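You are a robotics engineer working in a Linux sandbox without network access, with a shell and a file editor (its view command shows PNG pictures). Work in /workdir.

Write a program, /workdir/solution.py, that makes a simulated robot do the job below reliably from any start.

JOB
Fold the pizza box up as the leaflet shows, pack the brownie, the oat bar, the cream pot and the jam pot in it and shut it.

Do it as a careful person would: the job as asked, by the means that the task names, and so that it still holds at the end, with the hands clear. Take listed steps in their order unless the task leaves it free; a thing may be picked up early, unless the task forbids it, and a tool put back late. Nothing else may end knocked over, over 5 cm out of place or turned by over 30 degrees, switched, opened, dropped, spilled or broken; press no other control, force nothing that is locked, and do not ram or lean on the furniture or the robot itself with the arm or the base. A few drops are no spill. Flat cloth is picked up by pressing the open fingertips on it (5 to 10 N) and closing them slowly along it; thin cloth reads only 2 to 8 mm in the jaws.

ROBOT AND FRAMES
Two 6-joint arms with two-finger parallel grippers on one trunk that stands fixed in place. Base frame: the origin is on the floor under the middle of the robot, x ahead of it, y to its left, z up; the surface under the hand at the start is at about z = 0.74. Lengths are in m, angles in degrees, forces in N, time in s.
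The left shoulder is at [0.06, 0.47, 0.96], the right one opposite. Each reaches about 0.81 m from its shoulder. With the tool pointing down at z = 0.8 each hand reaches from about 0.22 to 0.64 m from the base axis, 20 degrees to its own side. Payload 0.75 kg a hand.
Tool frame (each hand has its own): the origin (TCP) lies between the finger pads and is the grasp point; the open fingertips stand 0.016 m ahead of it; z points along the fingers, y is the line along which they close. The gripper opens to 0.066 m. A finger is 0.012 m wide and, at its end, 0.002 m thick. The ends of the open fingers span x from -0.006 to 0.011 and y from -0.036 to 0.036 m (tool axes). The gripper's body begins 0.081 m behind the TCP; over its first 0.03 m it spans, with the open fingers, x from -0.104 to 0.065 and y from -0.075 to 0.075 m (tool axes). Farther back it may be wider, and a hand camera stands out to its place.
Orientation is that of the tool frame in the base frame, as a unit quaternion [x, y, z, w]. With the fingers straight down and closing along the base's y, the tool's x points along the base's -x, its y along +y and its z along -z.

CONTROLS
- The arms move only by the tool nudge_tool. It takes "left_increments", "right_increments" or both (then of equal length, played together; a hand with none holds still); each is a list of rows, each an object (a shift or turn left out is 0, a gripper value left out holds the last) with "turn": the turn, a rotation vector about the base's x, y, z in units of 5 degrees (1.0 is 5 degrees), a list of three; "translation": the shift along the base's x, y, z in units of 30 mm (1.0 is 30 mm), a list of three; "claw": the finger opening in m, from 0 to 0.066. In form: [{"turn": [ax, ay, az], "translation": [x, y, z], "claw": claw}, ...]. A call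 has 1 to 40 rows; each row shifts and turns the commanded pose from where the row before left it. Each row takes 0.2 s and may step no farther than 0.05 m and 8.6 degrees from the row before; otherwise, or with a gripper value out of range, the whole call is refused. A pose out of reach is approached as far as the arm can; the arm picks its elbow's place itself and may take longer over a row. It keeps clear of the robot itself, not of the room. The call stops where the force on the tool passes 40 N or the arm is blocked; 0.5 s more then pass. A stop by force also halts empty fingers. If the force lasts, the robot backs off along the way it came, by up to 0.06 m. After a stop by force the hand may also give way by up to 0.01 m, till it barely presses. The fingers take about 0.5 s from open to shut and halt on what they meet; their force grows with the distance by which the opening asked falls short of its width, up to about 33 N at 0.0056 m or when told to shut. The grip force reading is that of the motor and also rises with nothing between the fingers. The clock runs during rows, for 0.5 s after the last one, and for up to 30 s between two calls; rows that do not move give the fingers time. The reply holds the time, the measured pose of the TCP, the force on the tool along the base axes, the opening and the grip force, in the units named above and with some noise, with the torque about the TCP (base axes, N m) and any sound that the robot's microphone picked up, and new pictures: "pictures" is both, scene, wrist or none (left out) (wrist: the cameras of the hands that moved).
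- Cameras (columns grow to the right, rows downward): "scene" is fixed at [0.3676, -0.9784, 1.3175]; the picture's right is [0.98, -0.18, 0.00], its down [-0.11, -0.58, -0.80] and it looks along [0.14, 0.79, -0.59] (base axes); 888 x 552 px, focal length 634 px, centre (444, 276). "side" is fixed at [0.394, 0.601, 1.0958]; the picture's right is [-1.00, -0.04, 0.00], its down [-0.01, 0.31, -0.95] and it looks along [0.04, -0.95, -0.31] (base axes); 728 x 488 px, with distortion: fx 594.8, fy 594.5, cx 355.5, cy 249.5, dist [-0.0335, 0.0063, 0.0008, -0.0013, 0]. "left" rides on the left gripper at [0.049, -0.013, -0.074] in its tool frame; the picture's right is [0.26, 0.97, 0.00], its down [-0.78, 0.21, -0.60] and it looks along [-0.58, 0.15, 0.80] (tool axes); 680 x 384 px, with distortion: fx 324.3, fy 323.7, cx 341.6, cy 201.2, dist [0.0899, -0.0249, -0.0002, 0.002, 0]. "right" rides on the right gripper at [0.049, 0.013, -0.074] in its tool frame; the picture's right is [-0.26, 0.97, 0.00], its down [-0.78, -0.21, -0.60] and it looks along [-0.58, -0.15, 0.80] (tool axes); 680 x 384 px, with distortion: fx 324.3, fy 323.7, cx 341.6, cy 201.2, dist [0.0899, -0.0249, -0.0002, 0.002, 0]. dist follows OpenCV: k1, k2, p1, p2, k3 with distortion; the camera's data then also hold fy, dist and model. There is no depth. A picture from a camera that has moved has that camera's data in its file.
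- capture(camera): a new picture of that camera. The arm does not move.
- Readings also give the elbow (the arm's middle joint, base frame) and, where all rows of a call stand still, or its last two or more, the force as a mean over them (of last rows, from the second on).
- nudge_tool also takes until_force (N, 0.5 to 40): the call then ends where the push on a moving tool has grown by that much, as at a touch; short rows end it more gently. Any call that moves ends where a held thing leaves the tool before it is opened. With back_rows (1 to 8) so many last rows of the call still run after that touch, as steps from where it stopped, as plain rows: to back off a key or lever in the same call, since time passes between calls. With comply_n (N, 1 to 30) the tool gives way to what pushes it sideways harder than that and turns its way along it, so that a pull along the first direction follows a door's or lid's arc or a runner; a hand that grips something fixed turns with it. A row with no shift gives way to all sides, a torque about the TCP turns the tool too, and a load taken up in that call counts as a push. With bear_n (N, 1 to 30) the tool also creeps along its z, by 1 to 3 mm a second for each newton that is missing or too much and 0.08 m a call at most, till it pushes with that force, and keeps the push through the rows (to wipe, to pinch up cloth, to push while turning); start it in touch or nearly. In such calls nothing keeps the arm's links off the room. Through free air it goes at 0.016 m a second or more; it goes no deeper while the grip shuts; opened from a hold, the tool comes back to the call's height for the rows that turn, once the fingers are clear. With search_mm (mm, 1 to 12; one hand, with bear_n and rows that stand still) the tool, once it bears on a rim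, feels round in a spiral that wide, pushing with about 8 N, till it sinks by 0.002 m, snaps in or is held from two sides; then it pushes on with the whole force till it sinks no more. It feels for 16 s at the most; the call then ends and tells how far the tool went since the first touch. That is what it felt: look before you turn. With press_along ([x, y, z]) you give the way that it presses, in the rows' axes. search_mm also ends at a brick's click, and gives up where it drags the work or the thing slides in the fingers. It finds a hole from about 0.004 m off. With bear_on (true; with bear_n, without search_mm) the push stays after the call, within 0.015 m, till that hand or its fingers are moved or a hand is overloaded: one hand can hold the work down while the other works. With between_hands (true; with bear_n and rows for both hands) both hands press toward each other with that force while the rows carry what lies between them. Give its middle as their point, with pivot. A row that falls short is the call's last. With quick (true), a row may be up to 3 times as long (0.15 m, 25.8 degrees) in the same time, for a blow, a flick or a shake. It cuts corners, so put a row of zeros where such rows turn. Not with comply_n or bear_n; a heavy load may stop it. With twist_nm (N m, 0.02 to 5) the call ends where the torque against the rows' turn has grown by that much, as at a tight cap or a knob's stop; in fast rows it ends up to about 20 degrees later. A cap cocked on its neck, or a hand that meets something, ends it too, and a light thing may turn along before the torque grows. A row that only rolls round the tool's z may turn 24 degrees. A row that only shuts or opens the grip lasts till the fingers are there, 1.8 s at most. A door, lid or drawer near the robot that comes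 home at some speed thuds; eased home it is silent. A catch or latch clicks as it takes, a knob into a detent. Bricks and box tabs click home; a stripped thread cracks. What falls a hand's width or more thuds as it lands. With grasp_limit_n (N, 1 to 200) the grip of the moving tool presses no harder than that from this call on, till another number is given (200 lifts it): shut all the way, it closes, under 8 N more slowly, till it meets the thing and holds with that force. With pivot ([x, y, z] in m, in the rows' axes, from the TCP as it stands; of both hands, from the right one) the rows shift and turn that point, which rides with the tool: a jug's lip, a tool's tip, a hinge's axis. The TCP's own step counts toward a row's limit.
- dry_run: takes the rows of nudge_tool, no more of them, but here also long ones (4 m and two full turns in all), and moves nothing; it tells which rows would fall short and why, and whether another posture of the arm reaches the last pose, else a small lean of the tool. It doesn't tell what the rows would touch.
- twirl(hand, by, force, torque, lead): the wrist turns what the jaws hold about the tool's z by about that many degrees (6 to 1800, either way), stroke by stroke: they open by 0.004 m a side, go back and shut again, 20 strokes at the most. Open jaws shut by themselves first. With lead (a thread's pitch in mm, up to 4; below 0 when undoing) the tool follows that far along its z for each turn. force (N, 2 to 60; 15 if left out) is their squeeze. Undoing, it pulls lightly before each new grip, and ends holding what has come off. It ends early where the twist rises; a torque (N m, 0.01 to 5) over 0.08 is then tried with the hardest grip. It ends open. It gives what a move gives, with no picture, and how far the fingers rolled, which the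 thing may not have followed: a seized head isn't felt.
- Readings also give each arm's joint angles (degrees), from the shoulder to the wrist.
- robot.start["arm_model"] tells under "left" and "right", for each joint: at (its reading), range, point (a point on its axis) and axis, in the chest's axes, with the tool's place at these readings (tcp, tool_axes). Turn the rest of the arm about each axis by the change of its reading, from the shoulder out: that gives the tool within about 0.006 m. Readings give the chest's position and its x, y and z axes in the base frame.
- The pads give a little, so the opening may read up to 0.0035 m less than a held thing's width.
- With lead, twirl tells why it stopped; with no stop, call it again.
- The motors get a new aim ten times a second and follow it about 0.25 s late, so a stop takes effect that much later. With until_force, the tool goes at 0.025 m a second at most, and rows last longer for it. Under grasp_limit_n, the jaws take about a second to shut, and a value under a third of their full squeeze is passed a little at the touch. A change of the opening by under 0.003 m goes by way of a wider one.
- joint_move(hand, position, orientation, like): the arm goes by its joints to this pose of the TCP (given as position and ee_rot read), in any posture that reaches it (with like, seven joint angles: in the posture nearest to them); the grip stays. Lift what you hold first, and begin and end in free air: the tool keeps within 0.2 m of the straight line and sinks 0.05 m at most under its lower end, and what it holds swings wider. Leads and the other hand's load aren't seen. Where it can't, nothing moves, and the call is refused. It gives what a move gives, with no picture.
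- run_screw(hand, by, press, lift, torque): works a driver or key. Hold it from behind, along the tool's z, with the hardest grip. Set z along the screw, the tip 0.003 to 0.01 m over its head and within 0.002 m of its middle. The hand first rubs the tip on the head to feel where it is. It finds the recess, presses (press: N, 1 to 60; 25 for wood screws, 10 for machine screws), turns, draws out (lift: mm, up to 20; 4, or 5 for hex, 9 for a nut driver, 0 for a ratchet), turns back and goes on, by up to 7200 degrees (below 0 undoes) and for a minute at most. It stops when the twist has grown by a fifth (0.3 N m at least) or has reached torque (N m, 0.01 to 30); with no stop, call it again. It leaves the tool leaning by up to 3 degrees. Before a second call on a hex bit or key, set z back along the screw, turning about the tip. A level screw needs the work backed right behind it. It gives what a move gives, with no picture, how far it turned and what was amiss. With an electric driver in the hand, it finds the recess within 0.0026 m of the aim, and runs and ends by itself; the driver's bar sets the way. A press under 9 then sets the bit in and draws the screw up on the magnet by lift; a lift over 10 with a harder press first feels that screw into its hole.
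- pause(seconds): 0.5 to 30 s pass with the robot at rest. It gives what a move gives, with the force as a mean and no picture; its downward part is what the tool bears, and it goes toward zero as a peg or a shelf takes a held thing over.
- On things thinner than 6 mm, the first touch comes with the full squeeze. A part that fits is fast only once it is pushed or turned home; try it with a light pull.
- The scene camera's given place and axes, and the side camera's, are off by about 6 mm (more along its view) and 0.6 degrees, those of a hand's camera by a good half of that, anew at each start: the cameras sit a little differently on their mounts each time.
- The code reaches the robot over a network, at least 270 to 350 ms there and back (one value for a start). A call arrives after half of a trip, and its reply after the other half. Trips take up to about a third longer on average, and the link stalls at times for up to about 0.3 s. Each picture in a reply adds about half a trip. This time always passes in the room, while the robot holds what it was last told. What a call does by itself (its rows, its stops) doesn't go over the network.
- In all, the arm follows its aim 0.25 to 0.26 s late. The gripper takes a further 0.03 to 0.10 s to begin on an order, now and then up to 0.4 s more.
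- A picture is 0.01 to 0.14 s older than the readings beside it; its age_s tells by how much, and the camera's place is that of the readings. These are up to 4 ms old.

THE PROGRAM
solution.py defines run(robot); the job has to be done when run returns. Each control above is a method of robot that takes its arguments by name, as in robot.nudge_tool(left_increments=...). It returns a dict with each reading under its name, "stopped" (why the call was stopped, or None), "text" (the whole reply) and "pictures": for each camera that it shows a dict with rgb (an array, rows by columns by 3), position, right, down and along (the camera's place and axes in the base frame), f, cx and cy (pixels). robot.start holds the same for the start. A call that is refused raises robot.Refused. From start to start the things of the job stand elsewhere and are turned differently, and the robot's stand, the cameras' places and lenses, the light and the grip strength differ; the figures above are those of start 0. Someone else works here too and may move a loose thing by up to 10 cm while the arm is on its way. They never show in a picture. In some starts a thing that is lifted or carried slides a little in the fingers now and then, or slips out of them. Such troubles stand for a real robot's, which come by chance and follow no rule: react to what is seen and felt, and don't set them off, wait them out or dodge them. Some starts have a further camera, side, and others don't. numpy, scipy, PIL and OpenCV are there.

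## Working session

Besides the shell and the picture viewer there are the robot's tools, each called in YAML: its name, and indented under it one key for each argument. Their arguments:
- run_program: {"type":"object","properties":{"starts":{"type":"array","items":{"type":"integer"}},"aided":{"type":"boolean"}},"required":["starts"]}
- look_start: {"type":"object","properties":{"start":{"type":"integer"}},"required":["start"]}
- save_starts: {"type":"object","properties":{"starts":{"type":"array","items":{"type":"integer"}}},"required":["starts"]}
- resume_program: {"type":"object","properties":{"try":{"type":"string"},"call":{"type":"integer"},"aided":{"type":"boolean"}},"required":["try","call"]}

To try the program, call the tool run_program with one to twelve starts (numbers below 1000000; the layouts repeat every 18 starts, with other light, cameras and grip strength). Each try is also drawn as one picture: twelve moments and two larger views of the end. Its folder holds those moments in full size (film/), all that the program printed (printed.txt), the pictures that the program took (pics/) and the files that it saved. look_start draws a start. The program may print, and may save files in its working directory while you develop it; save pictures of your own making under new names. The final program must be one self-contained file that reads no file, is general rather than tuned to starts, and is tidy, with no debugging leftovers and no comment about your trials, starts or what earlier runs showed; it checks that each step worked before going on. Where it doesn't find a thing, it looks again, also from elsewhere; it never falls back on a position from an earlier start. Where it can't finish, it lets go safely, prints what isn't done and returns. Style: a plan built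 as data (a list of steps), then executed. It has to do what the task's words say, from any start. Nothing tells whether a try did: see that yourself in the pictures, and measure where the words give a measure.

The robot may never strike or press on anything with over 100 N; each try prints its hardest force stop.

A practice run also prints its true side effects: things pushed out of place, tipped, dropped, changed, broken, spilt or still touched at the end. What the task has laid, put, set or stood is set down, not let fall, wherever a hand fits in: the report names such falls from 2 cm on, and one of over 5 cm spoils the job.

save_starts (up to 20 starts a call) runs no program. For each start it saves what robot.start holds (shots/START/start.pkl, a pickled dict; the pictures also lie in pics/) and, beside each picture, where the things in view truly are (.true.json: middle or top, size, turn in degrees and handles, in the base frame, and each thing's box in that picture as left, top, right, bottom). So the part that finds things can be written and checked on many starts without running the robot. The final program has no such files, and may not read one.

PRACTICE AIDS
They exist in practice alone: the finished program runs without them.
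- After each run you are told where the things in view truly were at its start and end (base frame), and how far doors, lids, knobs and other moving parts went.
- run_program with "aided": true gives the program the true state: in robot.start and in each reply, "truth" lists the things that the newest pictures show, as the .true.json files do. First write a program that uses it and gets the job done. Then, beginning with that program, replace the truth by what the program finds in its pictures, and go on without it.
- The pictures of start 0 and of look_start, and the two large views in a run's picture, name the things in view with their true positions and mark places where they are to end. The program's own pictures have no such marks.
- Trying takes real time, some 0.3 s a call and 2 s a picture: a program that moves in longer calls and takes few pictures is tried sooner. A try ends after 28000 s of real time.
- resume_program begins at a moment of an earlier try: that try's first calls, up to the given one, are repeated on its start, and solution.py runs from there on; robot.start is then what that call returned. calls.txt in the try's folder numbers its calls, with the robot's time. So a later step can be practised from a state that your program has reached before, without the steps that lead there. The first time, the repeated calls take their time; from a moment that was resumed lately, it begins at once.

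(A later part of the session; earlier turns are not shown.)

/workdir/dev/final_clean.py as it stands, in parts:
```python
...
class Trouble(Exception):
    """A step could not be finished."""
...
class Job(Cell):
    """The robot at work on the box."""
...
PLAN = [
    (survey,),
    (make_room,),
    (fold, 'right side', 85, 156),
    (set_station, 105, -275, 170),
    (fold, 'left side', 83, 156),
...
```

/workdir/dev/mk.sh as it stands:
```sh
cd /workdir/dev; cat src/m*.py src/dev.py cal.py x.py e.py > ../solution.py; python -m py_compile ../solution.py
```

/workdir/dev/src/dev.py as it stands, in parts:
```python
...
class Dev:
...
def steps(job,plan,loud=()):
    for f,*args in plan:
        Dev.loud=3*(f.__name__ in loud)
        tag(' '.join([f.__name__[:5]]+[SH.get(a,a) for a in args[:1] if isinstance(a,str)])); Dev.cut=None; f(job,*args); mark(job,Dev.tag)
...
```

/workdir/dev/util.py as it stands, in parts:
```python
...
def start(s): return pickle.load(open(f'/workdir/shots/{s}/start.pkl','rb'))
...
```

View /workdir/dev/a.png

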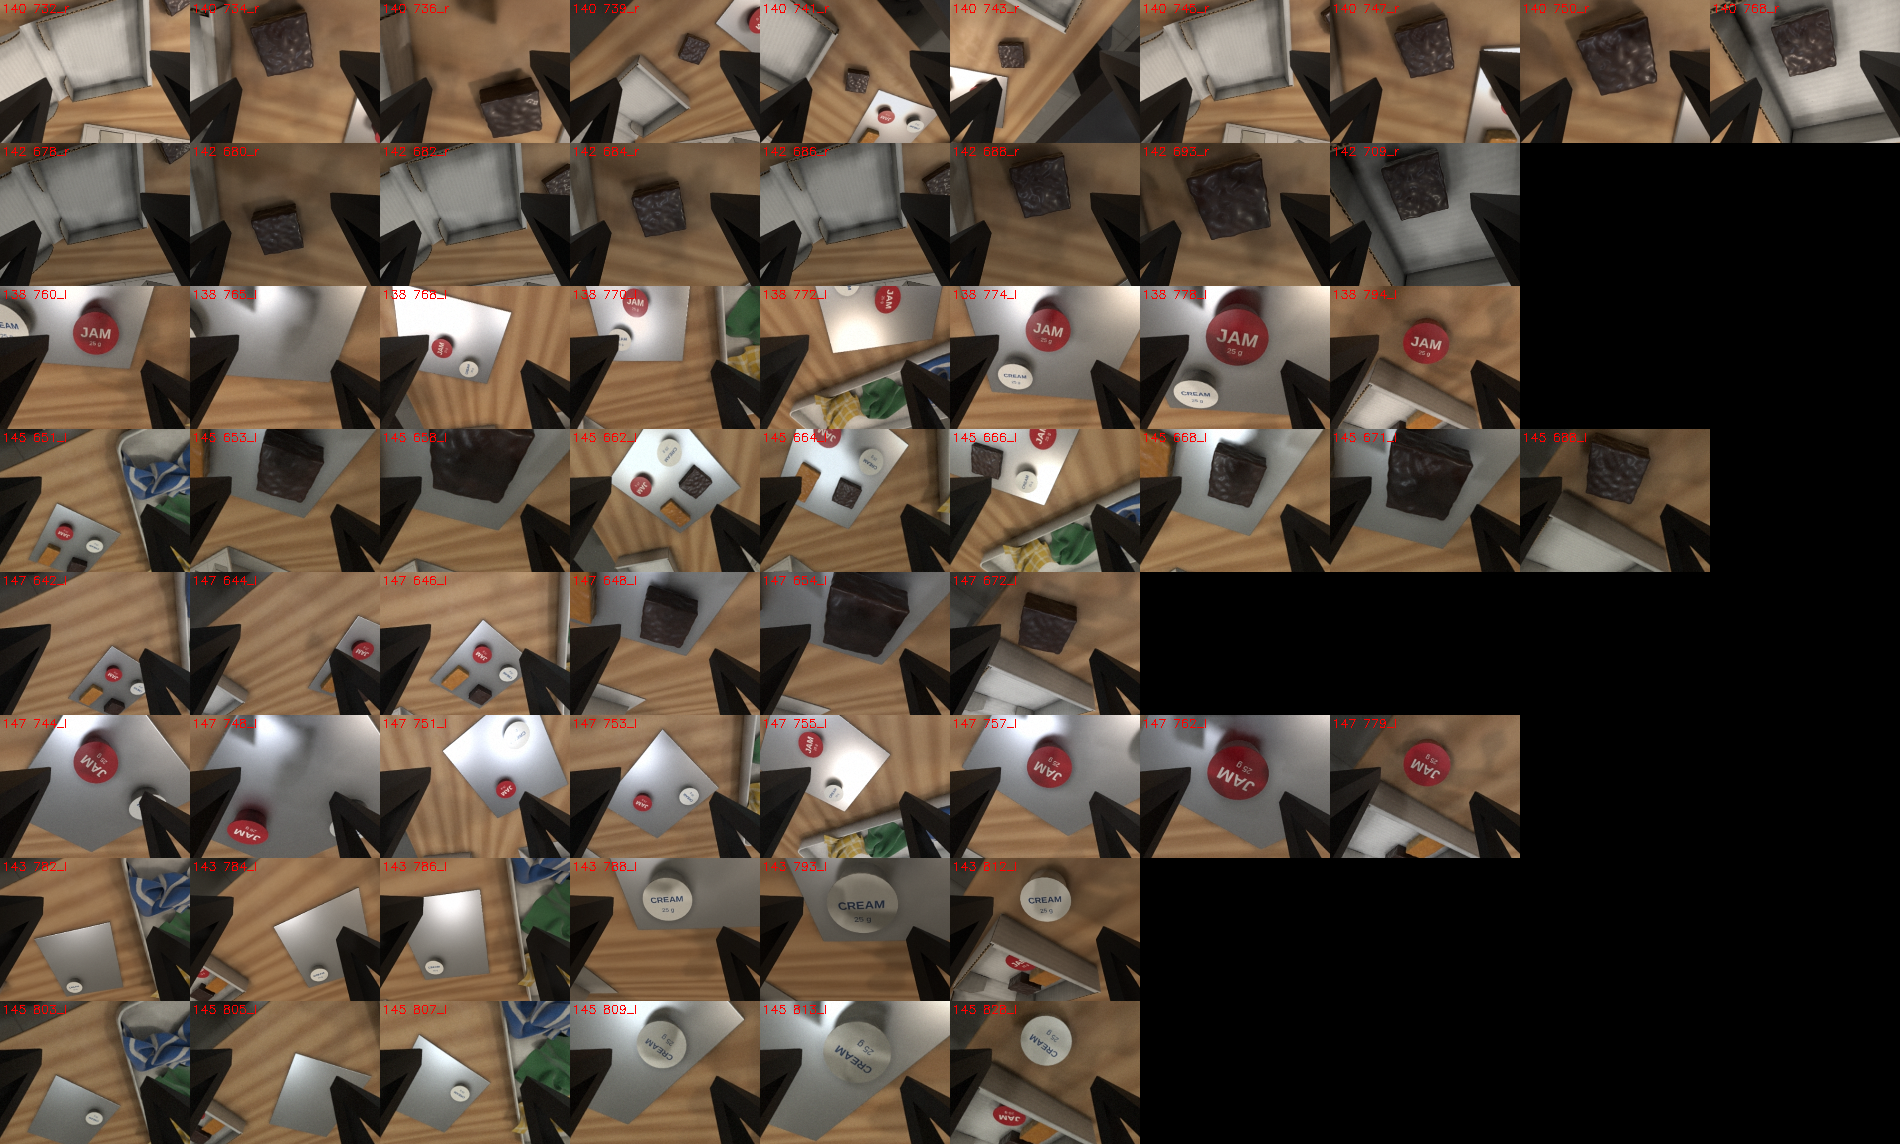

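run_program:
  starts: [148,149,150,151,152,153]
  aided: false

```text
start 148: the program ran to its end; ended at 1701 s after 828 calls; force stops 1, the hardest at 40 N; side effects: none; picture: runs/107_start148/film.png
truly, at the start (base frame, m): pizza box middle [0.397, -0.193, 0.741], turned -155.0 degrees; brownie middle [0.51, 0.228, 0.757], turned -92.0 degrees; pizza box inside top [0.397, -0.194, 0.743], turned -155.0 degrees; oat bar middle [0.497, 0.136, 0.755], turned -9.0 degrees; cream pot middle [0.401, 0.241, 0.755], turned -96.0 degrees; jam pot middle [0.391, 0.151, 0.755], turned -96.0 degrees; snack tray middle [0.45, 0.19, 0.742], turned -96.0 degrees; pizza box front wall middle [0.35, -0.09, 0.741], turned to -0.0 degrees (shut 90.0, open 0.0); pizza box wall top middle [0.339, -0.067, 0.741], turned to -0.0 degrees (shut 90.0, open 0.0); pizza box inner wall middle [0.329, -0.045, 0.741], turned to 0.0 degrees (shut 90.0, open 0.0); pizza box right front ear middle [0.25, -0.133, 0.741], turned to -0.0 degrees (shut 90.0, open 0.0); blue tea towel middle [0.35, 0.444, 0.767], its own corners [[0.409, 0.524, 0.75], [0.359, 0.477, 0.745], [0.268, 0.362, 0.746], [0.385, 0.455, 0.773]], 19% lying open; pizza box right side middle [0.298, -0.238, 0.741], turned to 0.0 degrees (shut 90.0, open 0.0); pizza box left front ear middle [0.447, -0.043, 0.741], turned to -0.0 degrees (shut 90.0, open 0.0); green napkin middle [0.485, 0.466, 0.76], its own corners [[0.501, 0.526, 0.745], [0.528, 0.443, 0.745], [0.465, 0.359, 0.751], [0.387, 0.5, 0.768]], 31% lying open; pizza box left side middle [0.495, -0.148, 0.741], turned to 0.0 degrees (shut 90.0, open 0.0)
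truly, at the end (base frame, m): pizza box middle [0.399, -0.202, 0.741], turned -174.0 degrees; brownie middle [0.43, -0.238, 0.755], turned -84.0 degrees; pizza box inside top [0.4, -0.203, 0.743], turned -174.0 degrees; oat bar middle [0.425, -0.163, 0.753], turned -84.0 degrees; cream pot middle [0.359, -0.235, 0.753], turned 180.0 degrees; jam pot middle [0.362, -0.162, 0.753], turned -89.0 degrees; blue tea towel middle [0.35, 0.444, 0.767], its own corners [[0.409, 0.524, 0.75], [0.359, 0.477, 0.745], [0.268, 0.362, 0.746], [0.385, 0.455, 0.773]], 19% lying open; green napkin middle [0.485, 0.466, 0.76], its own corners [[0.501, 0.526, 0.745], [0.528, 0.443, 0.745], [0.465, 0.359, 0.751], [0.387, 0.5, 0.768]], 31% lying open; laundry tray middle [0.485, 0.47, 0.762], turned -90.0 degrees; pizza box right back ear middle [0.348, -0.297, 0.763], turned to 89.3 degrees (shut 90.0, open 0.0); pizza box back wall middle [0.41, -0.294, 0.763], turned to 87.2 degrees (shut 90.0, open 0.0); pizza box left back ear middle [0.471, -0.282, 0.763], turned to 89.3 degrees (shut 90.0, open 0.0); pizza box lid middle [0.4, -0.209, 0.783], turned to 93.8 degrees (shut 90.0, open 0.0); pizza box right lid wing middle [0.321, -0.215, 0.767], turned to 97.1 degrees (shut 90.0, open 0.0); pizza box right side middle [0.313, -0.211, 0.763], turned to 89.8 degrees (shut 90.0, open 0.0); yellow bar cloth middle [0.619, 0.452, 0.762], its own corners [[0.657, 0.558, 0.767], [0.632, 0.429, 0.745], [0.612, 0.33, 0.786], [0.533, 0.493, 0.77]], 33% lying open
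truly, parts that move: pizza box front wall turns from 90 (shut) to 0 (open) degrees: -0 at the start, -0.2 to 93 on the way, 89.3 at the end; pizza box wall top turns from 90 (shut) to 0 (open) degrees: -0 at the start, -0.1 to 112.1 on the way, 95 at the end; pizza box inner wall turns from 90 (shut) to 0 (open) degrees: 0 at the start, -1.2 to 109.3 on the way, 84.1 at the end; pizza box right front ear turns from 90 (shut) to 0 (open) degrees: -0 at the start, -29.2 to 135.2 on the way, 89.5 at the end; pizza box right side turns from 90 (shut) to 0 (open) degrees: 0 at the start, 0 to 146.9 on the way, 89.8 at the end; pizza box left front ear turns from 90 (shut) to 0 (open) degrees: -0 at the start, -27.4 to 131 on the way, 89.5 at the end; pizza box left side turns from 90 (shut) to 0 (open) degrees: 0 at the start, 0 to 145.9 on the way, 89.8 at the end; pizza box right lid wing turns from 90 (shut) to 0 (open) degrees: 0 at the start, 0 to 163.5 on the way, 97.1 at the end
The box is folded, packed and shut.

start 149: the program ran to its end; ended at 1598 s after 786 calls; force stops 1, the hardest at 40 N; side effects: none; picture: runs/107_start149/film.png
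truly, at the start (base frame, m): pizza box middle [0.423, -0.178, 0.741], turned 151.0 degrees; brownie middle [0.442, 0.25, 0.757], turned 4.0 degrees; pizza box inside top [0.422, -0.179, 0.743], turned 151.0 degrees; oat bar middle [0.535, 0.247, 0.755], turned 87.0 degrees; cream pot middle [0.443, 0.14, 0.755], turned 0.0 degrees; jam pot middle [0.533, 0.14, 0.755], turned 0.0 degrees; pizza box right front ear middle [0.385, -0.024, 0.741], turned to 0.0 degrees (shut 90.0, open 0.0); pizza box right side middle [0.328, -0.125, 0.741], turned to 0.0 degrees (shut 90.0, open 0.0); pizza box front wall middle [0.478, -0.079, 0.741], turned to -0.0 degrees (shut 90.0, open 0.0); pizza box wall top middle [0.49, -0.057, 0.741], turned to -0.0 degrees (shut 90.0, open 0.0); pizza box inner wall middle [0.502, -0.036, 0.741], turned to 0.0 degrees (shut 90.0, open 0.0); snack tray middle [0.487, 0.195, 0.742], turned 0.0 degrees; pizza box right back ear middle [0.274, -0.223, 0.741], turned to 0.0 degrees (shut 90.0, open 0.0); pizza box back wall middle [0.367, -0.276, 0.741], turned to -0.0 degrees (shut 90.0, open 0.0); pizza box left front ear middle [0.573, -0.13, 0.741], turned to -0.0 degrees (shut 90.0, open 0.0); pizza box left side middle [0.517, -0.23, 0.741], turned to 0.0 degrees (shut 90.0, open 0.0)
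truly, at the end (base frame, m): pizza box middle [0.394, -0.282, 0.741], turned 171.0 degrees; brownie middle [0.442, 0.25, 0.757], turned 4.0 degrees; pizza box inside top [0.394, -0.284, 0.743], turned 171.0 degrees; oat bar middle [0.535, 0.247, 0.755], turned 87.0 degrees; cream pot middle [0.443, 0.14, 0.755], turned 0.0 degrees; jam pot middle [0.533, 0.14, 0.755], turned 0.0 degrees; blue tea towel middle [0.4, 0.545, 0.767], its own corners [[0.459, 0.624, 0.75], [0.409, 0.577, 0.745], [0.317, 0.462, 0.746], [0.435, 0.555, 0.773]], 19% lying open; pizza box right back ear middle [0.314, -0.361, 0.767], turned to 84.9 degrees (shut 90.0, open 0.0); green napkin middle [0.534, 0.567, 0.76], its own corners [[0.551, 0.626, 0.745], [0.578, 0.544, 0.745], [0.514, 0.46, 0.751], [0.437, 0.6, 0.768]], 31% lying open; pizza box left back ear middle [0.445, -0.382, 0.767], turned to 85.5 degrees (shut 90.0, open 0.0); laundry tray middle [0.535, 0.57, 0.762], turned -90.0 degrees; pizza box back wall middle [0.376, -0.394, 0.741], turned to 0.0 degrees (shut 90.0, open 0.0); pizza box lid middle [0.358, -0.501, 0.741], turned to 0.0 degrees (shut 90.0, open 0.0); pizza box right lid wing middle [0.26, -0.487, 0.742], turned to 0.2 degrees (shut 90.0, open 0.0); pizza box right side middle [0.305, -0.268, 0.763], turned to 80.0 degrees (shut 90.0, open 0.0); pizza box left lid wing middle [0.455, -0.52, 0.742], turned to 0.3 degrees (shut 90.0, open 0.0)
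truly, parts that move: pizza box right front ear turns from 90 (shut) to 0 (open) degrees: 0 at the start, -20.2 to 134.8 on the way, 79.8 at the end; pizza box right side turns from 90 (shut) to 0 (open) degrees: 0 at the start, 0 to 143.1 on the way, 80 at the end; pizza box front wall turns from 90 (shut) to 0 (open) degrees: -0 at the start, -0.2 to 94.2 on the way, 52.6 at the end; pizza box wall top turns from 90 (shut) to 0 (open) degrees: -0 at the start, -0.1 to 112.2 on the way, 36 at the end; pizza box inner wall turns from 90 (shut) to 0 (open) degrees: 0 at the start, -1.1 to 137.2 on the way, 33.4 at the end; pizza box right back ear turns from 90 (shut) to 0 (open) degrees: 0 at the start, -20.2 to 145.9 on the way, 84.9 at the end; pizza box back wall turns from 90 (shut) to 0 (open) degrees: -0 at the start, -1.9 to 2.1 on the way, 0 at the end; pizza box left front ear turns from 90 (shut) to 0 (open) degrees: -0 at the start, -19.5 to 130.8 on the way, 78.7 at the end
Stopped: the tabs do not stay in their slots. Not done:
- lock front
- set station
- fold (right lid wing)
- fold (left lid wing)
- fold (lid flap)
- set station
- hold front
- lift lid
- raise lid
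- let go
- pack (brownie)
- pack (oat bar)
- pack (jam pot)
- pack (cream pot)
- check packing
- shut lid

start 150: the program ran to its end; ended at 1701 s after 805 calls; force stops 0; side effects: none; picture: runs/107_start150/film.png
truly, at the start (base frame, m): pizza box middle [0.422, -0.286, 0.741], turned 169.0 degrees; brownie middle [0.453, 0.117, 0.757], turned 1.0 degrees; pizza box inside top [0.421, -0.288, 0.743], turned 169.0 degrees; oat bar middle [0.546, 0.11, 0.755], turned 84.0 degrees; cream pot middle [0.448, 0.007, 0.755], turned -3.0 degrees; jam pot middle [0.537, 0.003, 0.755], turned -3.0 degrees; pizza box right side middle [0.316, -0.265, 0.741], turned to 0.0 degrees (shut 90.0, open 0.0); pizza box front wall middle [0.444, -0.175, 0.741], turned to -0.0 degrees (shut 90.0, open 0.0); pizza box right front ear middle [0.338, -0.152, 0.741], turned to -0.0 degrees (shut 90.0, open 0.0); pizza box wall top middle [0.449, -0.151, 0.741], turned to 0.0 degrees (shut 90.0, open 0.0); pizza box back wall middle [0.399, -0.397, 0.741], turned to -0.0 degrees (shut 90.0, open 0.0); pizza box left side middle [0.528, -0.308, 0.741], turned to 0.0 degrees (shut 90.0, open 0.0); pizza box inner wall middle [0.454, -0.127, 0.741], turned to 0.0 degrees (shut 90.0, open 0.0); pizza box right back ear middle [0.294, -0.376, 0.741], turned to 0.0 degrees (shut 90.0, open 0.0); pizza box left front ear middle [0.55, -0.195, 0.741], turned to -0.0 degrees (shut 90.0, open 0.0); snack tray middle [0.495, 0.06, 0.742], turned -3.0 degrees
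truly, at the end (base frame, m): pizza box middle [0.398, -0.198, 0.741], turned -173.0 degrees; brownie middle [0.432, -0.237, 0.755], turned 96.0 degrees; pizza box inside top [0.398, -0.2, 0.743], turned -173.0 degrees; oat bar middle [0.425, -0.162, 0.753], turned 96.0 degrees; cream pot middle [0.362, -0.233, 0.753], turned -56.0 degrees; jam pot middle [0.363, -0.162, 0.753], turned 33.0 degrees; blue tea towel middle [0.4, 0.394, 0.767], its own corners [[0.459, 0.474, 0.75], [0.409, 0.427, 0.745], [0.318, 0.312, 0.746], [0.435, 0.405, 0.773]], 19% lying open; pizza box right back ear middle [0.347, -0.293, 0.763], turned to 89.3 degrees (shut 90.0, open 0.0); pizza box back wall middle [0.409, -0.29, 0.763], turned to 87.2 degrees (shut 90.0, open 0.0); green napkin middle [0.535, 0.416, 0.76], its own corners [[0.551, 0.476, 0.745], [0.578, 0.393, 0.745], [0.515, 0.309, 0.751], [0.437, 0.45, 0.768]], 31% lying open; laundry tray middle [0.535, 0.42, 0.762], turned -90.0 degrees; pizza box left back ear middle [0.47, -0.279, 0.763], turned to 89.3 degrees (shut 90.0, open 0.0); pizza box lid middle [0.399, -0.205, 0.783], turned to 94.0 degrees (shut 90.0, open 0.0); pizza box right lid wing middle [0.319, -0.212, 0.766], turned to 96.8 degrees (shut 90.0, open 0.0); pizza box right side middle [0.312, -0.208, 0.763], turned to 89.8 degrees (shut 90.0, open 0.0); pizza box left lid wing middle [0.48, -0.193, 0.766], turned to 90.3 degrees (shut 90.0, open 0.0)
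truly, parts that move: pizza box right side turns from 90 (shut) to 0 (open) degrees: 0 at the start, 0 to 147.3 on the way, 89.8 at the end; pizza box front wall turns from 90 (shut) to 0 (open) degrees: -0 at the start, -0.2 to 93.7 on the way, 89.4 at the end; pizza box right front ear turns from 90 (shut) to 0 (open) degrees: -0 at the start, -30.7 to 133.2 on the way, 89.5 at the end; pizza box wall top turns from 90 (shut) to 0 (open) degrees: 0 at the start, 0 to 110.5 on the way, 94.9 at the end; pizza box back wall turns from 90 (shut) to 0 (open) degrees: -0 at the start, -0.2 to 89.6 on the way, 87.2 at the end; pizza box left side turns from 90 (shut) to 0 (open) degrees: 0 at the start, 0 to 143.6 on the way, 89.8 at the end; pizza box inner wall turns from 90 (shut) to 0 (open) degrees: 0 at the start, -1.1 to 109.6 on the way, 84.1 at the end; pizza box right back ear turns from 90 (shut) to 0 (open) degrees: 0 at the start, -30.6 to 146.1 on the way, 89.3 at the end
The box is folded, packed and shut.

start 151: the program ran to its end; ended at 1676 s after 829 calls; force stops 0; side effects: none; picture: runs/107_start151/film.png
truly, at the start (base frame, m): pizza box middle [0.506, -0.222, 0.741], turned 178.0 degrees; brownie middle [0.403, 0.198, 0.757], turned 91.0 degrees; pizza box inside top [0.506, -0.223, 0.743], turned 178.0 degrees; oat bar middle [0.411, 0.291, 0.755], turned 174.0 degrees; cream pot middle [0.513, 0.192, 0.755], turned 87.0 degrees; jam pot middle [0.517, 0.282, 0.755], turned 87.0 degrees; snack tray middle [0.46, 0.24, 0.742], turned 87.0 degrees; pizza box right front ear middle [0.403, -0.102, 0.741], turned to -0.0 degrees (shut 90.0, open 0.0); pizza box right side middle [0.398, -0.217, 0.741], turned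 to 0.0 degrees (shut 90.0, open 0.0); pizza box inner wall middle [0.513, -0.059, 0.741], turned to 0.0 degrees (shut 90.0, open 0.0); pizza box wall top middle [0.512, -0.084, 0.741], turned to -0.0 degrees (shut 90.0, open 0.0); pizza box front wall middle [0.511, -0.108, 0.741], turned to -0.0 degrees (shut 90.0, open 0.0); blue tea towel middle [0.4, 0.544, 0.767], its own corners [[0.459, 0.624, 0.75], [0.409, 0.577, 0.745], [0.318, 0.462, 0.746], [0.435, 0.555, 0.773]], 19% lying open
truly, at the end (base frame, m): pizza box middle [0.392, -0.201, 0.741], turned -171.0 degrees; brownie middle [0.422, -0.232, 0.755], turned 97.0 degrees; pizza box inside top [0.393, -0.202, 0.743], turned -171.0 degrees; oat bar middle [0.415, -0.16, 0.753], turned 99.0 degrees; cream pot middle [0.355, -0.237, 0.753], turned 6.0 degrees; jam pot middle [0.353, -0.161, 0.753], turned 95.0 degrees; blue tea towel middle [0.4, 0.544, 0.767], its own corners [[0.459, 0.624, 0.75], [0.409, 0.577, 0.745], [0.318, 0.462, 0.746], [0.435, 0.555, 0.773]], 19% lying open; pizza box right back ear middle [0.344, -0.298, 0.763], turned to 89.3 degrees (shut 90.0, open 0.0); green napkin middle [0.535, 0.566, 0.76], its own corners [[0.551, 0.626, 0.745], [0.578, 0.543, 0.745], [0.515, 0.459, 0.751], [0.437, 0.6, 0.768]], 31% lying open; pizza box back wall middle [0.407, -0.292, 0.763], turned to 87.2 degrees (shut 90.0, open 0.0); laundry tray middle [0.535, 0.57, 0.762], turned -90.0 degrees; pizza box left back ear middle [0.467, -0.278, 0.763], turned to 89.6 degrees (shut 90.0, open 0.0); pizza box right lid wing middle [0.314, -0.217, 0.766], turned to 98.5 degrees (shut 90.0, open 0.0); pizza box lid middle [0.393, -0.208, 0.782], turned to 94.3 degrees (shut 90.0, open 0.0); pizza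 box right side middle [0.307, -0.214, 0.763], turned to 89.7 degrees (shut 90.0, open 0.0); pizza box left lid wing middle [0.474, -0.193, 0.766], turned to 90.3 degrees (shut 90.0, open 0.0)
truly, parts that move: pizza box right front ear turns from 90 (shut) to 0 (open) degrees: -0 at the start, -26.9 to 137.5 on the way, 89.5 at the end; pizza box right side turns from 90 (shut) to 0 (open) degrees: 0 at the start, 0 to 145.8 on the way, 89.7 at the end; pizza box inner wall turns from 90 (shut) to 0 (open) degrees: 0 at the start, -1.1 to 108.5 on the way, 84.2 at the end; pizza box wall top turns from 90 (shut) to 0 (open) degrees: -0 at the start, -0 to 111.5 on the way, 94.9 at the end; pizza box front wall turns from 90 (shut) to 0 (open) degrees: -0 at the start, -0.2 to 93.2 on the way, 89.4 at the end; pizza box right lid wing turns from 90 (shut) to 0 (open) degrees: 0 at the start, 0 to 165.2 on the way, 98.5 at the end; pizza box right back ear turns from 90 (shut) to 0 (open) degrees: 0 at the start, -26.9 to 149.3 on the way, 89.3 at the end; pizza box lid turns from 90 (shut) to 0 (open) degrees: 0 at the start, -0.8 to 94.3 on the way, 94.3 at the end
The box is folded, packed and shut.

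start 152: the program ran to its end; ended at 1668 s after 845 calls; force stops 2, the hardest at 40 N; side effects: none; picture: runs/107_start152/film.png
truly, at the start (base frame, m): pizza box middle [0.384, -0.217, 0.741], turned -175.0 degrees; brownie middle [0.508, 0.075, 0.757], turned -169.0 degrees; pizza box inside top [0.384, -0.219, 0.743], turned -175.0 degrees; oat bar middle [0.415, 0.067, 0.755], turned -86.0 degrees; cream pot middle [0.495, 0.184, 0.755], turned -173.0 degrees; jam pot middle [0.405, 0.173, 0.755], turned -173.0 degrees; pizza box right front ear middle [0.267, -0.111, 0.741], turned to -0.0 degrees (shut 90.0, open 0.0); pizza box front wall middle [0.374, -0.104, 0.741], turned to -0.0 degrees (shut 90.0, open 0.0); pizza box wall top middle [0.372, -0.08, 0.741], turned to 0.0 degrees (shut 90.0, open 0.0); pizza box right side middle [0.276, -0.226, 0.741], turned to 0.0 degrees (shut 90.0, open 0.0); pizza box inner wall middle [0.37, -0.055, 0.741], turned to 0.0 degrees (shut 90.0, open 0.0); snack tray middle [0.457, 0.124, 0.742], turned -173.0 degrees; pizza box left front ear middle [0.482, -0.093, 0.741], turned to -0.0 degrees (shut 90.0, open 0.0); pizza box left side middle [0.491, -0.208, 0.741], turned to 0.0 degrees (shut 90.0, open 0.0); pizza box right back ear middle [0.285, -0.338, 0.741], turned to 0.0 degrees (shut 90.0, open 0.0); pizza box back wall middle [0.393, -0.33, 0.741], turned to -0.0 degrees (shut 90.0, open 0.0)
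truly, at the end (base frame, m): pizza box middle [0.4, -0.202, 0.741], turned -174.0 degrees; brownie middle [0.434, -0.235, 0.755], turned -85.0 degrees; pizza box inside top [0.4, -0.204, 0.743], turned -174.0 degrees; oat bar middle [0.431, -0.166, 0.753], turned -84.0 degrees; cream pot middle [0.368, -0.24, 0.753], turned 103.0 degrees; jam pot middle [0.367, -0.162, 0.753], turned -167.0 degrees; green napkin middle [0.435, 0.466, 0.76], its own corners [[0.451, 0.526, 0.745], [0.478, 0.443, 0.745], [0.415, 0.359, 0.751], [0.337, 0.5, 0.768]], 31% lying open; blue tea towel middle [0.3, 0.444, 0.767], its own corners [[0.359, 0.524, 0.75], [0.309, 0.477, 0.745], [0.218, 0.362, 0.746], [0.335, 0.455, 0.773]], 19% lying open; laundry tray middle [0.435, 0.47, 0.762], turned -90.0 degrees; pizza box right back ear middle [0.348, -0.297, 0.763], turned to 89.3 degrees (shut 90.0, open 0.0); pizza box back wall middle [0.411, -0.294, 0.763], turned to 87.1 degrees (shut 90.0, open 0.0); yellow bar cloth middle [0.569, 0.452, 0.762], its own corners [[0.607, 0.558, 0.767], [0.582, 0.429, 0.745], [0.562, 0.33, 0.786], [0.483, 0.493, 0.77]], 33% lying open; pizza box left back ear middle [0.472, -0.283, 0.763], turned to 89.3 degrees (shut 90.0, open 0.0); pizza box lid middle [0.401, -0.209, 0.783], turned to 93.7 degrees (shut 90.0, open 0.0); pizza box right lid wing middle [0.321, -0.216, 0.767], turned to 94.9 degrees (shut 90.0, open 0.0); pizza box right side middle [0.314, -0.212, 0.763], turned to 89.4 degrees (shut 90.0, open 0.0)
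truly, parts that move: pizza box right front ear turns from 90 (shut) to 0 (open) degrees: -0 at the start, -26.4 to 140.8 on the way, 89.5 at the end; pizza box front wall turns from 90 (shut) to 0 (open) degrees: -0 at the start, -0.4 to 93.6 on the way, 89.3 at the end; pizza box wall top turns from 90 (shut) to 0 (open) degrees: 0 at the start, -0.1 to 112.6 on the way, 92.2 at the end; pizza box right side turns from 90 (shut) to 0 (open) degrees: 0 at the start, 0 to 145.6 on the way, 89.4 at the end; pizza box inner wall turns from 90 (shut) to 0 (open) degrees: 0 at the start, 0 to 109 on the way, 86.9 at the end; pizza box left front ear turns from 90 (shut) to 0 (open) degrees: -0 at the start, -27.8 to 134 on the way, 89.5 at the end; pizza box left side turns from 90 (shut) to 0 (open) degrees: 0 at the start, 0 to 146 on the way, 89.4 at the end; pizza box right back ear turns from 90 (shut) to 0 (open) degrees: 0 at the start, -26.4 to 144.3 on the way, 89.3 at the end
The box is folded, packed and shut.

start 153: the program ran to its end; ended at 1770 s after 876 calls; force stops 0; side effects: none; picture: runs/107_start153/film.png
truly, at the start (base frame, m): pizza box middle [0.337, -0.196, 0.741], turned -149.0 degrees; brownie middle [0.372, 0.185, 0.757], turned -2.0 degrees; pizza box inside top [0.338, -0.197, 0.743], turned -149.0 degrees; oat bar middle [0.465, 0.173, 0.755], turned 81.0 degrees; cream pot middle [0.362, 0.076, 0.755], turned -6.0 degrees; jam pot middle [0.451, 0.067, 0.755], turned -6.0 degrees; pizza box left side middle [0.429, -0.14, 0.741], turned to 0.0 degrees (shut 90.0, open 0.0); pizza box front wall middle [0.278, -0.099, 0.741], turned to -0.0 degrees (shut 90.0, open 0.0); pizza box left front ear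 middle [0.369, -0.041, 0.741], turned to -0.0 degrees (shut 90.0, open 0.0); pizza box left back ear middle [0.488, -0.236, 0.741], turned to 0.0 degrees (shut 90.0, open 0.0); pizza box back wall middle [0.396, -0.293, 0.741], turned to -0.0 degrees (shut 90.0, open 0.0); pizza box wall top middle [0.265, -0.078, 0.741], turned to 0.0 degrees (shut 90.0, open 0.0); pizza box right side middle [0.245, -0.252, 0.741], turned to 0.0 degrees (shut 90.0, open 0.0); pizza box inner wall middle [0.252, -0.057, 0.741], turned to 0.0 degrees (shut 90.0, open 0.0); pizza box right front ear middle [0.185, -0.154, 0.741], turned to -0.0 degrees (shut 90.0, open 0.0); pizza box right back ear middle [0.304, -0.348, 0.741], turned to 0.0 degrees (shut 90.0, open 0.0)
truly, at the end (base frame, m): pizza box middle [0.402, -0.206, 0.741], turned -173.0 degrees; brownie middle [0.433, -0.246, 0.755], turned 6.0 degrees; pizza box inside top [0.402, -0.208, 0.743], turned -173.0 degrees; oat bar middle [0.427, -0.166, 0.753], turned 95.0 degrees; cream pot middle [0.363, -0.241, 0.753], turned -59.0 degrees; jam pot middle [0.362, -0.164, 0.753], turned 29.0 degrees; green napkin middle [0.435, 0.466, 0.76], its own corners [[0.451, 0.526, 0.745], [0.478, 0.443, 0.745], [0.415, 0.359, 0.751], [0.337, 0.5, 0.768]], 31% lying open; blue tea towel middle [0.3, 0.444, 0.767], its own corners [[0.359, 0.524, 0.75], [0.309, 0.477, 0.745], [0.218, 0.362, 0.746], [0.335, 0.455, 0.773]], 19% lying open; laundry tray middle [0.435, 0.47, 0.762], turned -90.0 degrees; pizza box right back ear middle [0.35, -0.301, 0.763], turned to 89.3 degrees (shut 90.0, open 0.0); pizza box back wall middle [0.412, -0.298, 0.763], turned to 87.4 degrees (shut 90.0, open 0.0); yellow bar cloth middle [0.569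, 0.452, 0.762], its own corners [[0.607, 0.558, 0.767], [0.582, 0.429, 0.745], [0.562, 0.33, 0.786], [0.483, 0.493, 0.77]], 33% lying open; pizza box left back ear middle [0.474, -0.287, 0.763], turned to 89.3 degrees (shut 90.0, open 0.0); pizza box lid middle [0.402, -0.213, 0.782], turned to 93.9 degrees (shut 90.0, open 0.0); pizza box right lid wing middle [0.322, -0.22, 0.766], turned to 95.4 degrees (shut 90.0, open 0.0); pizza box right side middle [0.315, -0.216, 0.763], turned to 89.3 degrees (shut 90.0, open 0.0)
truly, parts that move: pizza box left side turns from 90 (shut) to 0 (open) degrees: 0 at the start, 0 to 145.1 on the way, 89.3 at the end; pizza box front wall turns from 90 (shut) to 0 (open) degrees: -0 at the start, -0.2 to 94 on the way, 89.3 at the end; pizza box left front ear turns from 90 (shut) to 0 (open) degrees: -0 at the start, -25.3 to 132 on the way, 89.5 at the end; pizza box left back ear turns from 90 (shut) to 0 (open) degrees: 0 at the start, -25.2 to 149.3 on the way, 89.3 at the end; pizza box back wall turns from 90 (shut) to 0 (open) degrees: -0 at the start, -0.6 to 90.6 on the way, 87.4 at the end; pizza box wall top turns from 90 (shut) to 0 (open) degrees: 0 at the start, 0 to 112.8 on the way, 91.7 at the end; pizza box right side turns from 90 (shut) to 0 (open) degrees: 0 at the start, 0 to 145.8 on the way, 89.3 at the end; pizza box inner wall turns from 90 (shut) to 0 (open) degrees: 0 at the start, -1.2 to 108.9 on the way, 87.3 at the end
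The box is folded, packed and shut.
```

```bash
cd /workdir/runs; ls 107_start149/pics | grep png | awk -F_ '$1>300' | sed 's/.png//; s/_right/r/; s/_scene/s/' | tr '\n' ' '; echo; ls 107_start149/film; python3 - <<'E'
import glob,cv2,numpy as np,os
ps=[p for p in sorted(glob.glob('107_start149/pics/*right.png')) if int(os.path.basename(p)[:3])>335][:24]; ims=[]
for p in ps:
    im=cv2.resize(cv2.imread(p)[0:330,100:600],(300,198)); im=(255*(im/255.)**.8).astype(np.uint8); cv2.putText(im,os.path.basename(p)[:5],(2,14),0,.5,(0,0,255),2); ims.append(im)
cv2.imwrite('../dev/a.png',np.vstack([np.hstack(ims[i:i+6]) for i in range(0,24,6)]))
E
```

```text
307s 308r 310s 311r 322s 323r 325s 326r 337s 338r 340s 341r 360s 361r 375s 376r 389s 390r 392s 393r 405s 406r 419s 420r 422s 423r 429s 430r 432s 433r 439s 440r 442s 443r 474s 475r 476r 477s 478r 486s 487r 489s 490r 510s 511r 512r 513s 514r 516s 517r 523s 524r 526s 527r 541s 542r 550s 551r 553s 554r 563s 564r 570s 571r 573s 574r 580s 581r 583s 584r 604s 605r 606r 607s 608r 610s 611r 617s 618r 620s 621r 633s 634r 636s 637r 645s 646r 648s 649r 655s 656r 658s 659r 665s 666r 668s 669r 691s 692r 693r 694s 695r 697s 698r 707s 708r 710s 711r 725s 726r 728s 729r 735s 736r 738s 739r 745s 746r 748s 749r 772s 773r 774r 775s 776r 778s 779r 787s 788r 790s 791r 803s 804r 815s 816r 
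00_0s.png
01_384s.png
02_726s.png
03_996s.png
04_1128s.png
05_1199s.png
06_1280s.png
07_1371s.png
08_1437s.png
09_1501s.png
10_1530s.png
11_1598s.png
```

View /workdir/dev/a.png

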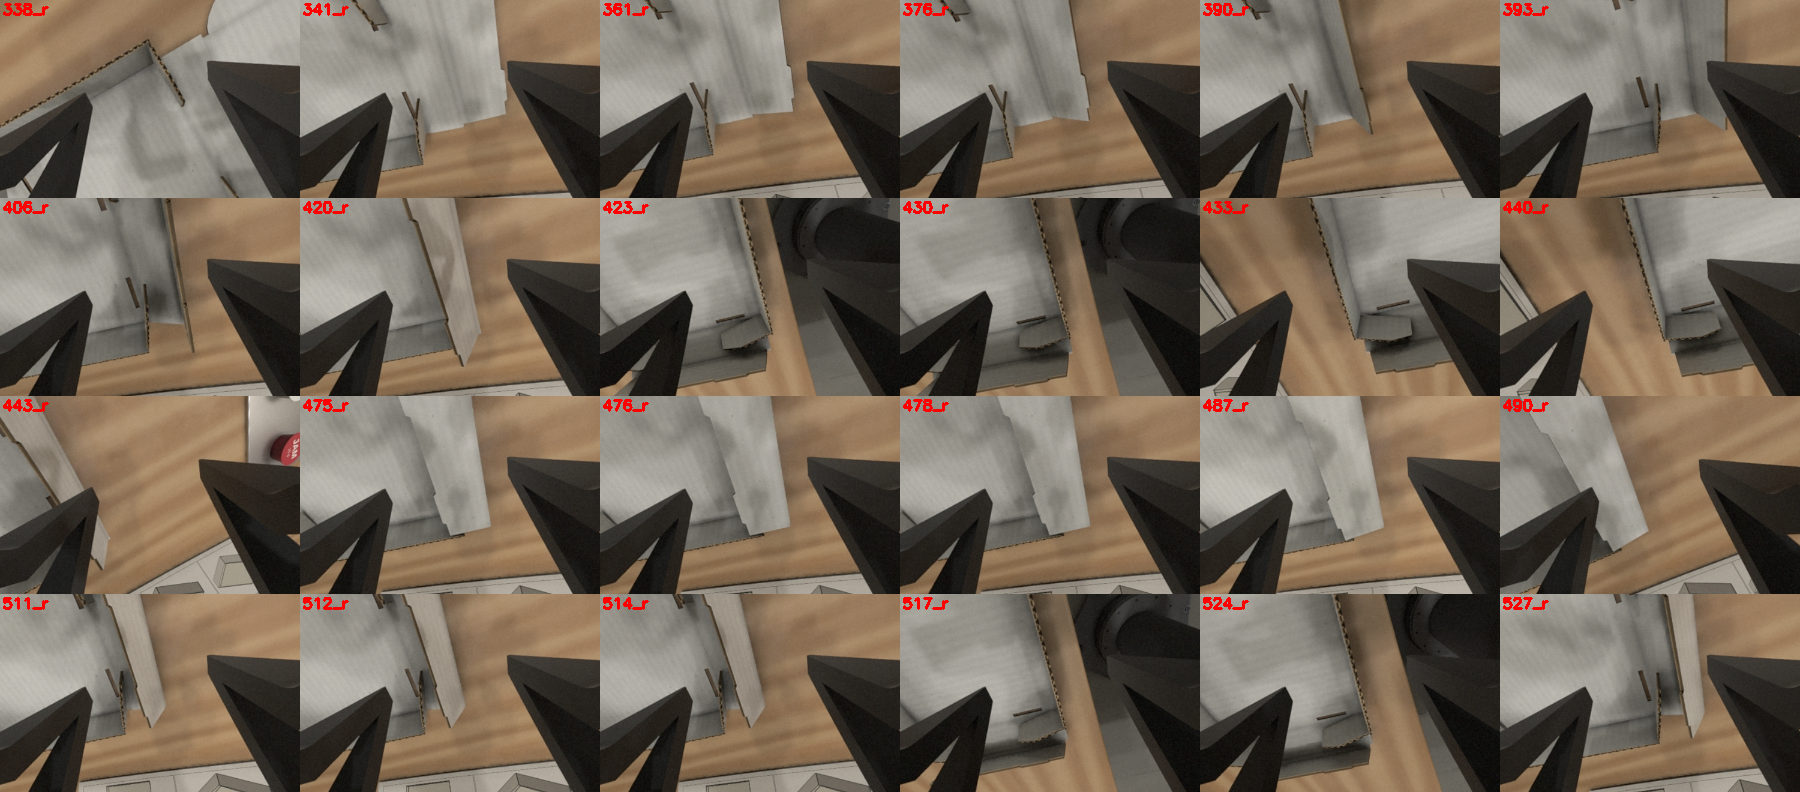

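```bash
cd /workdir/dev; cat > e.py <<'E'
def main(robot):
    job=Job(robot); Dev.th={t['name']:t for t in robot.start.get('truth',[])}
    Dev.show=('front wall','wall top','inner wall','right side','left side','right front ear','left front ear'); count=[0]
    global see_hook
    hook0=see_hook
    def see_hook(job,top,inner):
        hook0(job,top,inner); count[0]+=top==55
        if count[0]>=2: raise Trouble('two attempts')
    steps(job,PLAN[:12],('lock_front',))
E
sh mk.sh
```

```text
(no output)
```

run_program:
  starts: [149]
  aided: true

```text
start 149: the program ran to its end; ended at 941 s after 444 calls; force stops 0; side effects: none; picture: runs/108_start149/film.png
truly, at the start (base frame, m): pizza box middle [0.423, -0.178, 0.741], turned 151.0 degrees; brownie middle [0.442, 0.25, 0.757], turned 4.0 degrees; pizza box inside top [0.422, -0.179, 0.743], turned 151.0 degrees; oat bar middle [0.535, 0.247, 0.755], turned 87.0 degrees; cream pot middle [0.443, 0.14, 0.755], turned 0.0 degrees; jam pot middle [0.533, 0.14, 0.755], turned 0.0 degrees; pizza box right front ear middle [0.385, -0.024, 0.741], turned to 0.0 degrees (shut 90.0, open 0.0); pizza box right side middle [0.328, -0.125, 0.741], turned to 0.0 degrees (shut 90.0, open 0.0); pizza box front wall middle [0.478, -0.079, 0.741], turned to -0.0 degrees (shut 90.0, open 0.0); pizza box wall top middle [0.49, -0.057, 0.741], turned to -0.0 degrees (shut 90.0, open 0.0); pizza box inner wall middle [0.502, -0.036, 0.741], turned to 0.0 degrees (shut 90.0, open 0.0); snack tray middle [0.487, 0.195, 0.742], turned 0.0 degrees; pizza box right back ear middle [0.274, -0.223, 0.741], turned to 0.0 degrees (shut 90.0, open 0.0); pizza box back wall middle [0.367, -0.276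, 0.741], turned to -0.0 degrees (shut 90.0, open 0.0); pizza box left front ear middle [0.573, -0.13, 0.741], turned to -0.0 degrees (shut 90.0, open 0.0); pizza box left side middle [0.517, -0.23, 0.741], turned to 0.0 degrees (shut 90.0, open 0.0)
truly, at the end (base frame, m): pizza box middle [0.379, -0.296, 0.741], turned 171.0 degrees; brownie middle [0.442, 0.25, 0.757], turned 4.0 degrees; pizza box inside top [0.379, -0.298, 0.743], turned 171.0 degrees; oat bar middle [0.535, 0.247, 0.755], turned 87.0 degrees; cream pot middle [0.443, 0.14, 0.755], turned 0.0 degrees; jam pot middle [0.533, 0.14, 0.755], turned 0.0 degrees; pizza box wall top middle [0.394, -0.209, 0.785], turned to 81.2 degrees (shut 90.0, open 0.0); pizza box front wall middle [0.394, -0.205, 0.763], turned to 89.4 degrees (shut 90.0, open 0.0); pizza box inner wall middle [0.393, -0.212, 0.764], turned to 97.8 degrees (shut 90.0, open 0.0); pizza box left front ear middle [0.453, -0.219, 0.764], turned to 89.5 degrees (shut 90.0, open 0.0); pizza box right front ear middle [0.335, -0.199, 0.764], turned to 89.5 degrees (shut 90.0, open 0.0); pizza box left side middle [0.465, -0.31, 0.763], turned to 88.7 degrees (shut 90.0, open 0.0); pizza box right side middle [0.293, -0.282, 0.763], turned to 88.7 degrees (shut 90.0, open 0.0); pizza box left back ear middle [0.427, -0.394, 0.763], turned to 88.2 degrees (shut 90.0, open 0.0); pizza box right back ear middle [0.303, -0.375, 0.763], turned to 85.7 degrees (shut 90.0, open 0.0); blue tea towel middle [0.4, 0.545, 0.767], its own corners [[0.459, 0.624, 0.75], [0.409, 0.577, 0.745], [0.317, 0.462, 0.746], [0.435, 0.555, 0.773]], 19% lying open
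truly, parts that move: pizza box right front ear turns from 90 (shut) to 0 (open) degrees: 0 at the start, -21.5 to 139.1 on the way, 89.5 at the end; pizza box right side turns from 90 (shut) to 0 (open) degrees: 0 at the start, 0 to 143.6 on the way, 88.7 at the end; pizza box front wall turns from 90 (shut) to 0 (open) degrees: -0 at the start, -0.2 to 94.2 on the way, 89.4 at the end; pizza box wall top turns from 90 (shut) to 0 (open) degrees: -0 at the start, -0.1 to 113.5 on the way, 81.2 at the end; pizza box inner wall turns from 90 (shut) to 0 (open) degrees: 0 at the start, -1.2 to 109.4 on the way, 97.8 at the end; pizza box right back ear turns from 90 (shut) to 0 (open) degrees: 0 at the start, -21.4 to 146.1 on the way, 85.7 at the end; pizza box back wall turns from 90 (shut) to 0 (open) degrees: -0 at the start, -0.6 to 0.3 on the way, -0 at the end; pizza box left front ear turns from 90 (shut) to 0 (open) degrees: -0 at the start, -21.3 to 131.5 on the way, 89.5 at the end
MARK 443 lock_ t=937
END FW=89 IW=98 LBE=88 LFE=90 LW=1 LS=89 RBE=86 RFE=90 RS=89 WT=81 box=[ 379. -296.  741.] 171.0 tilt=0
```

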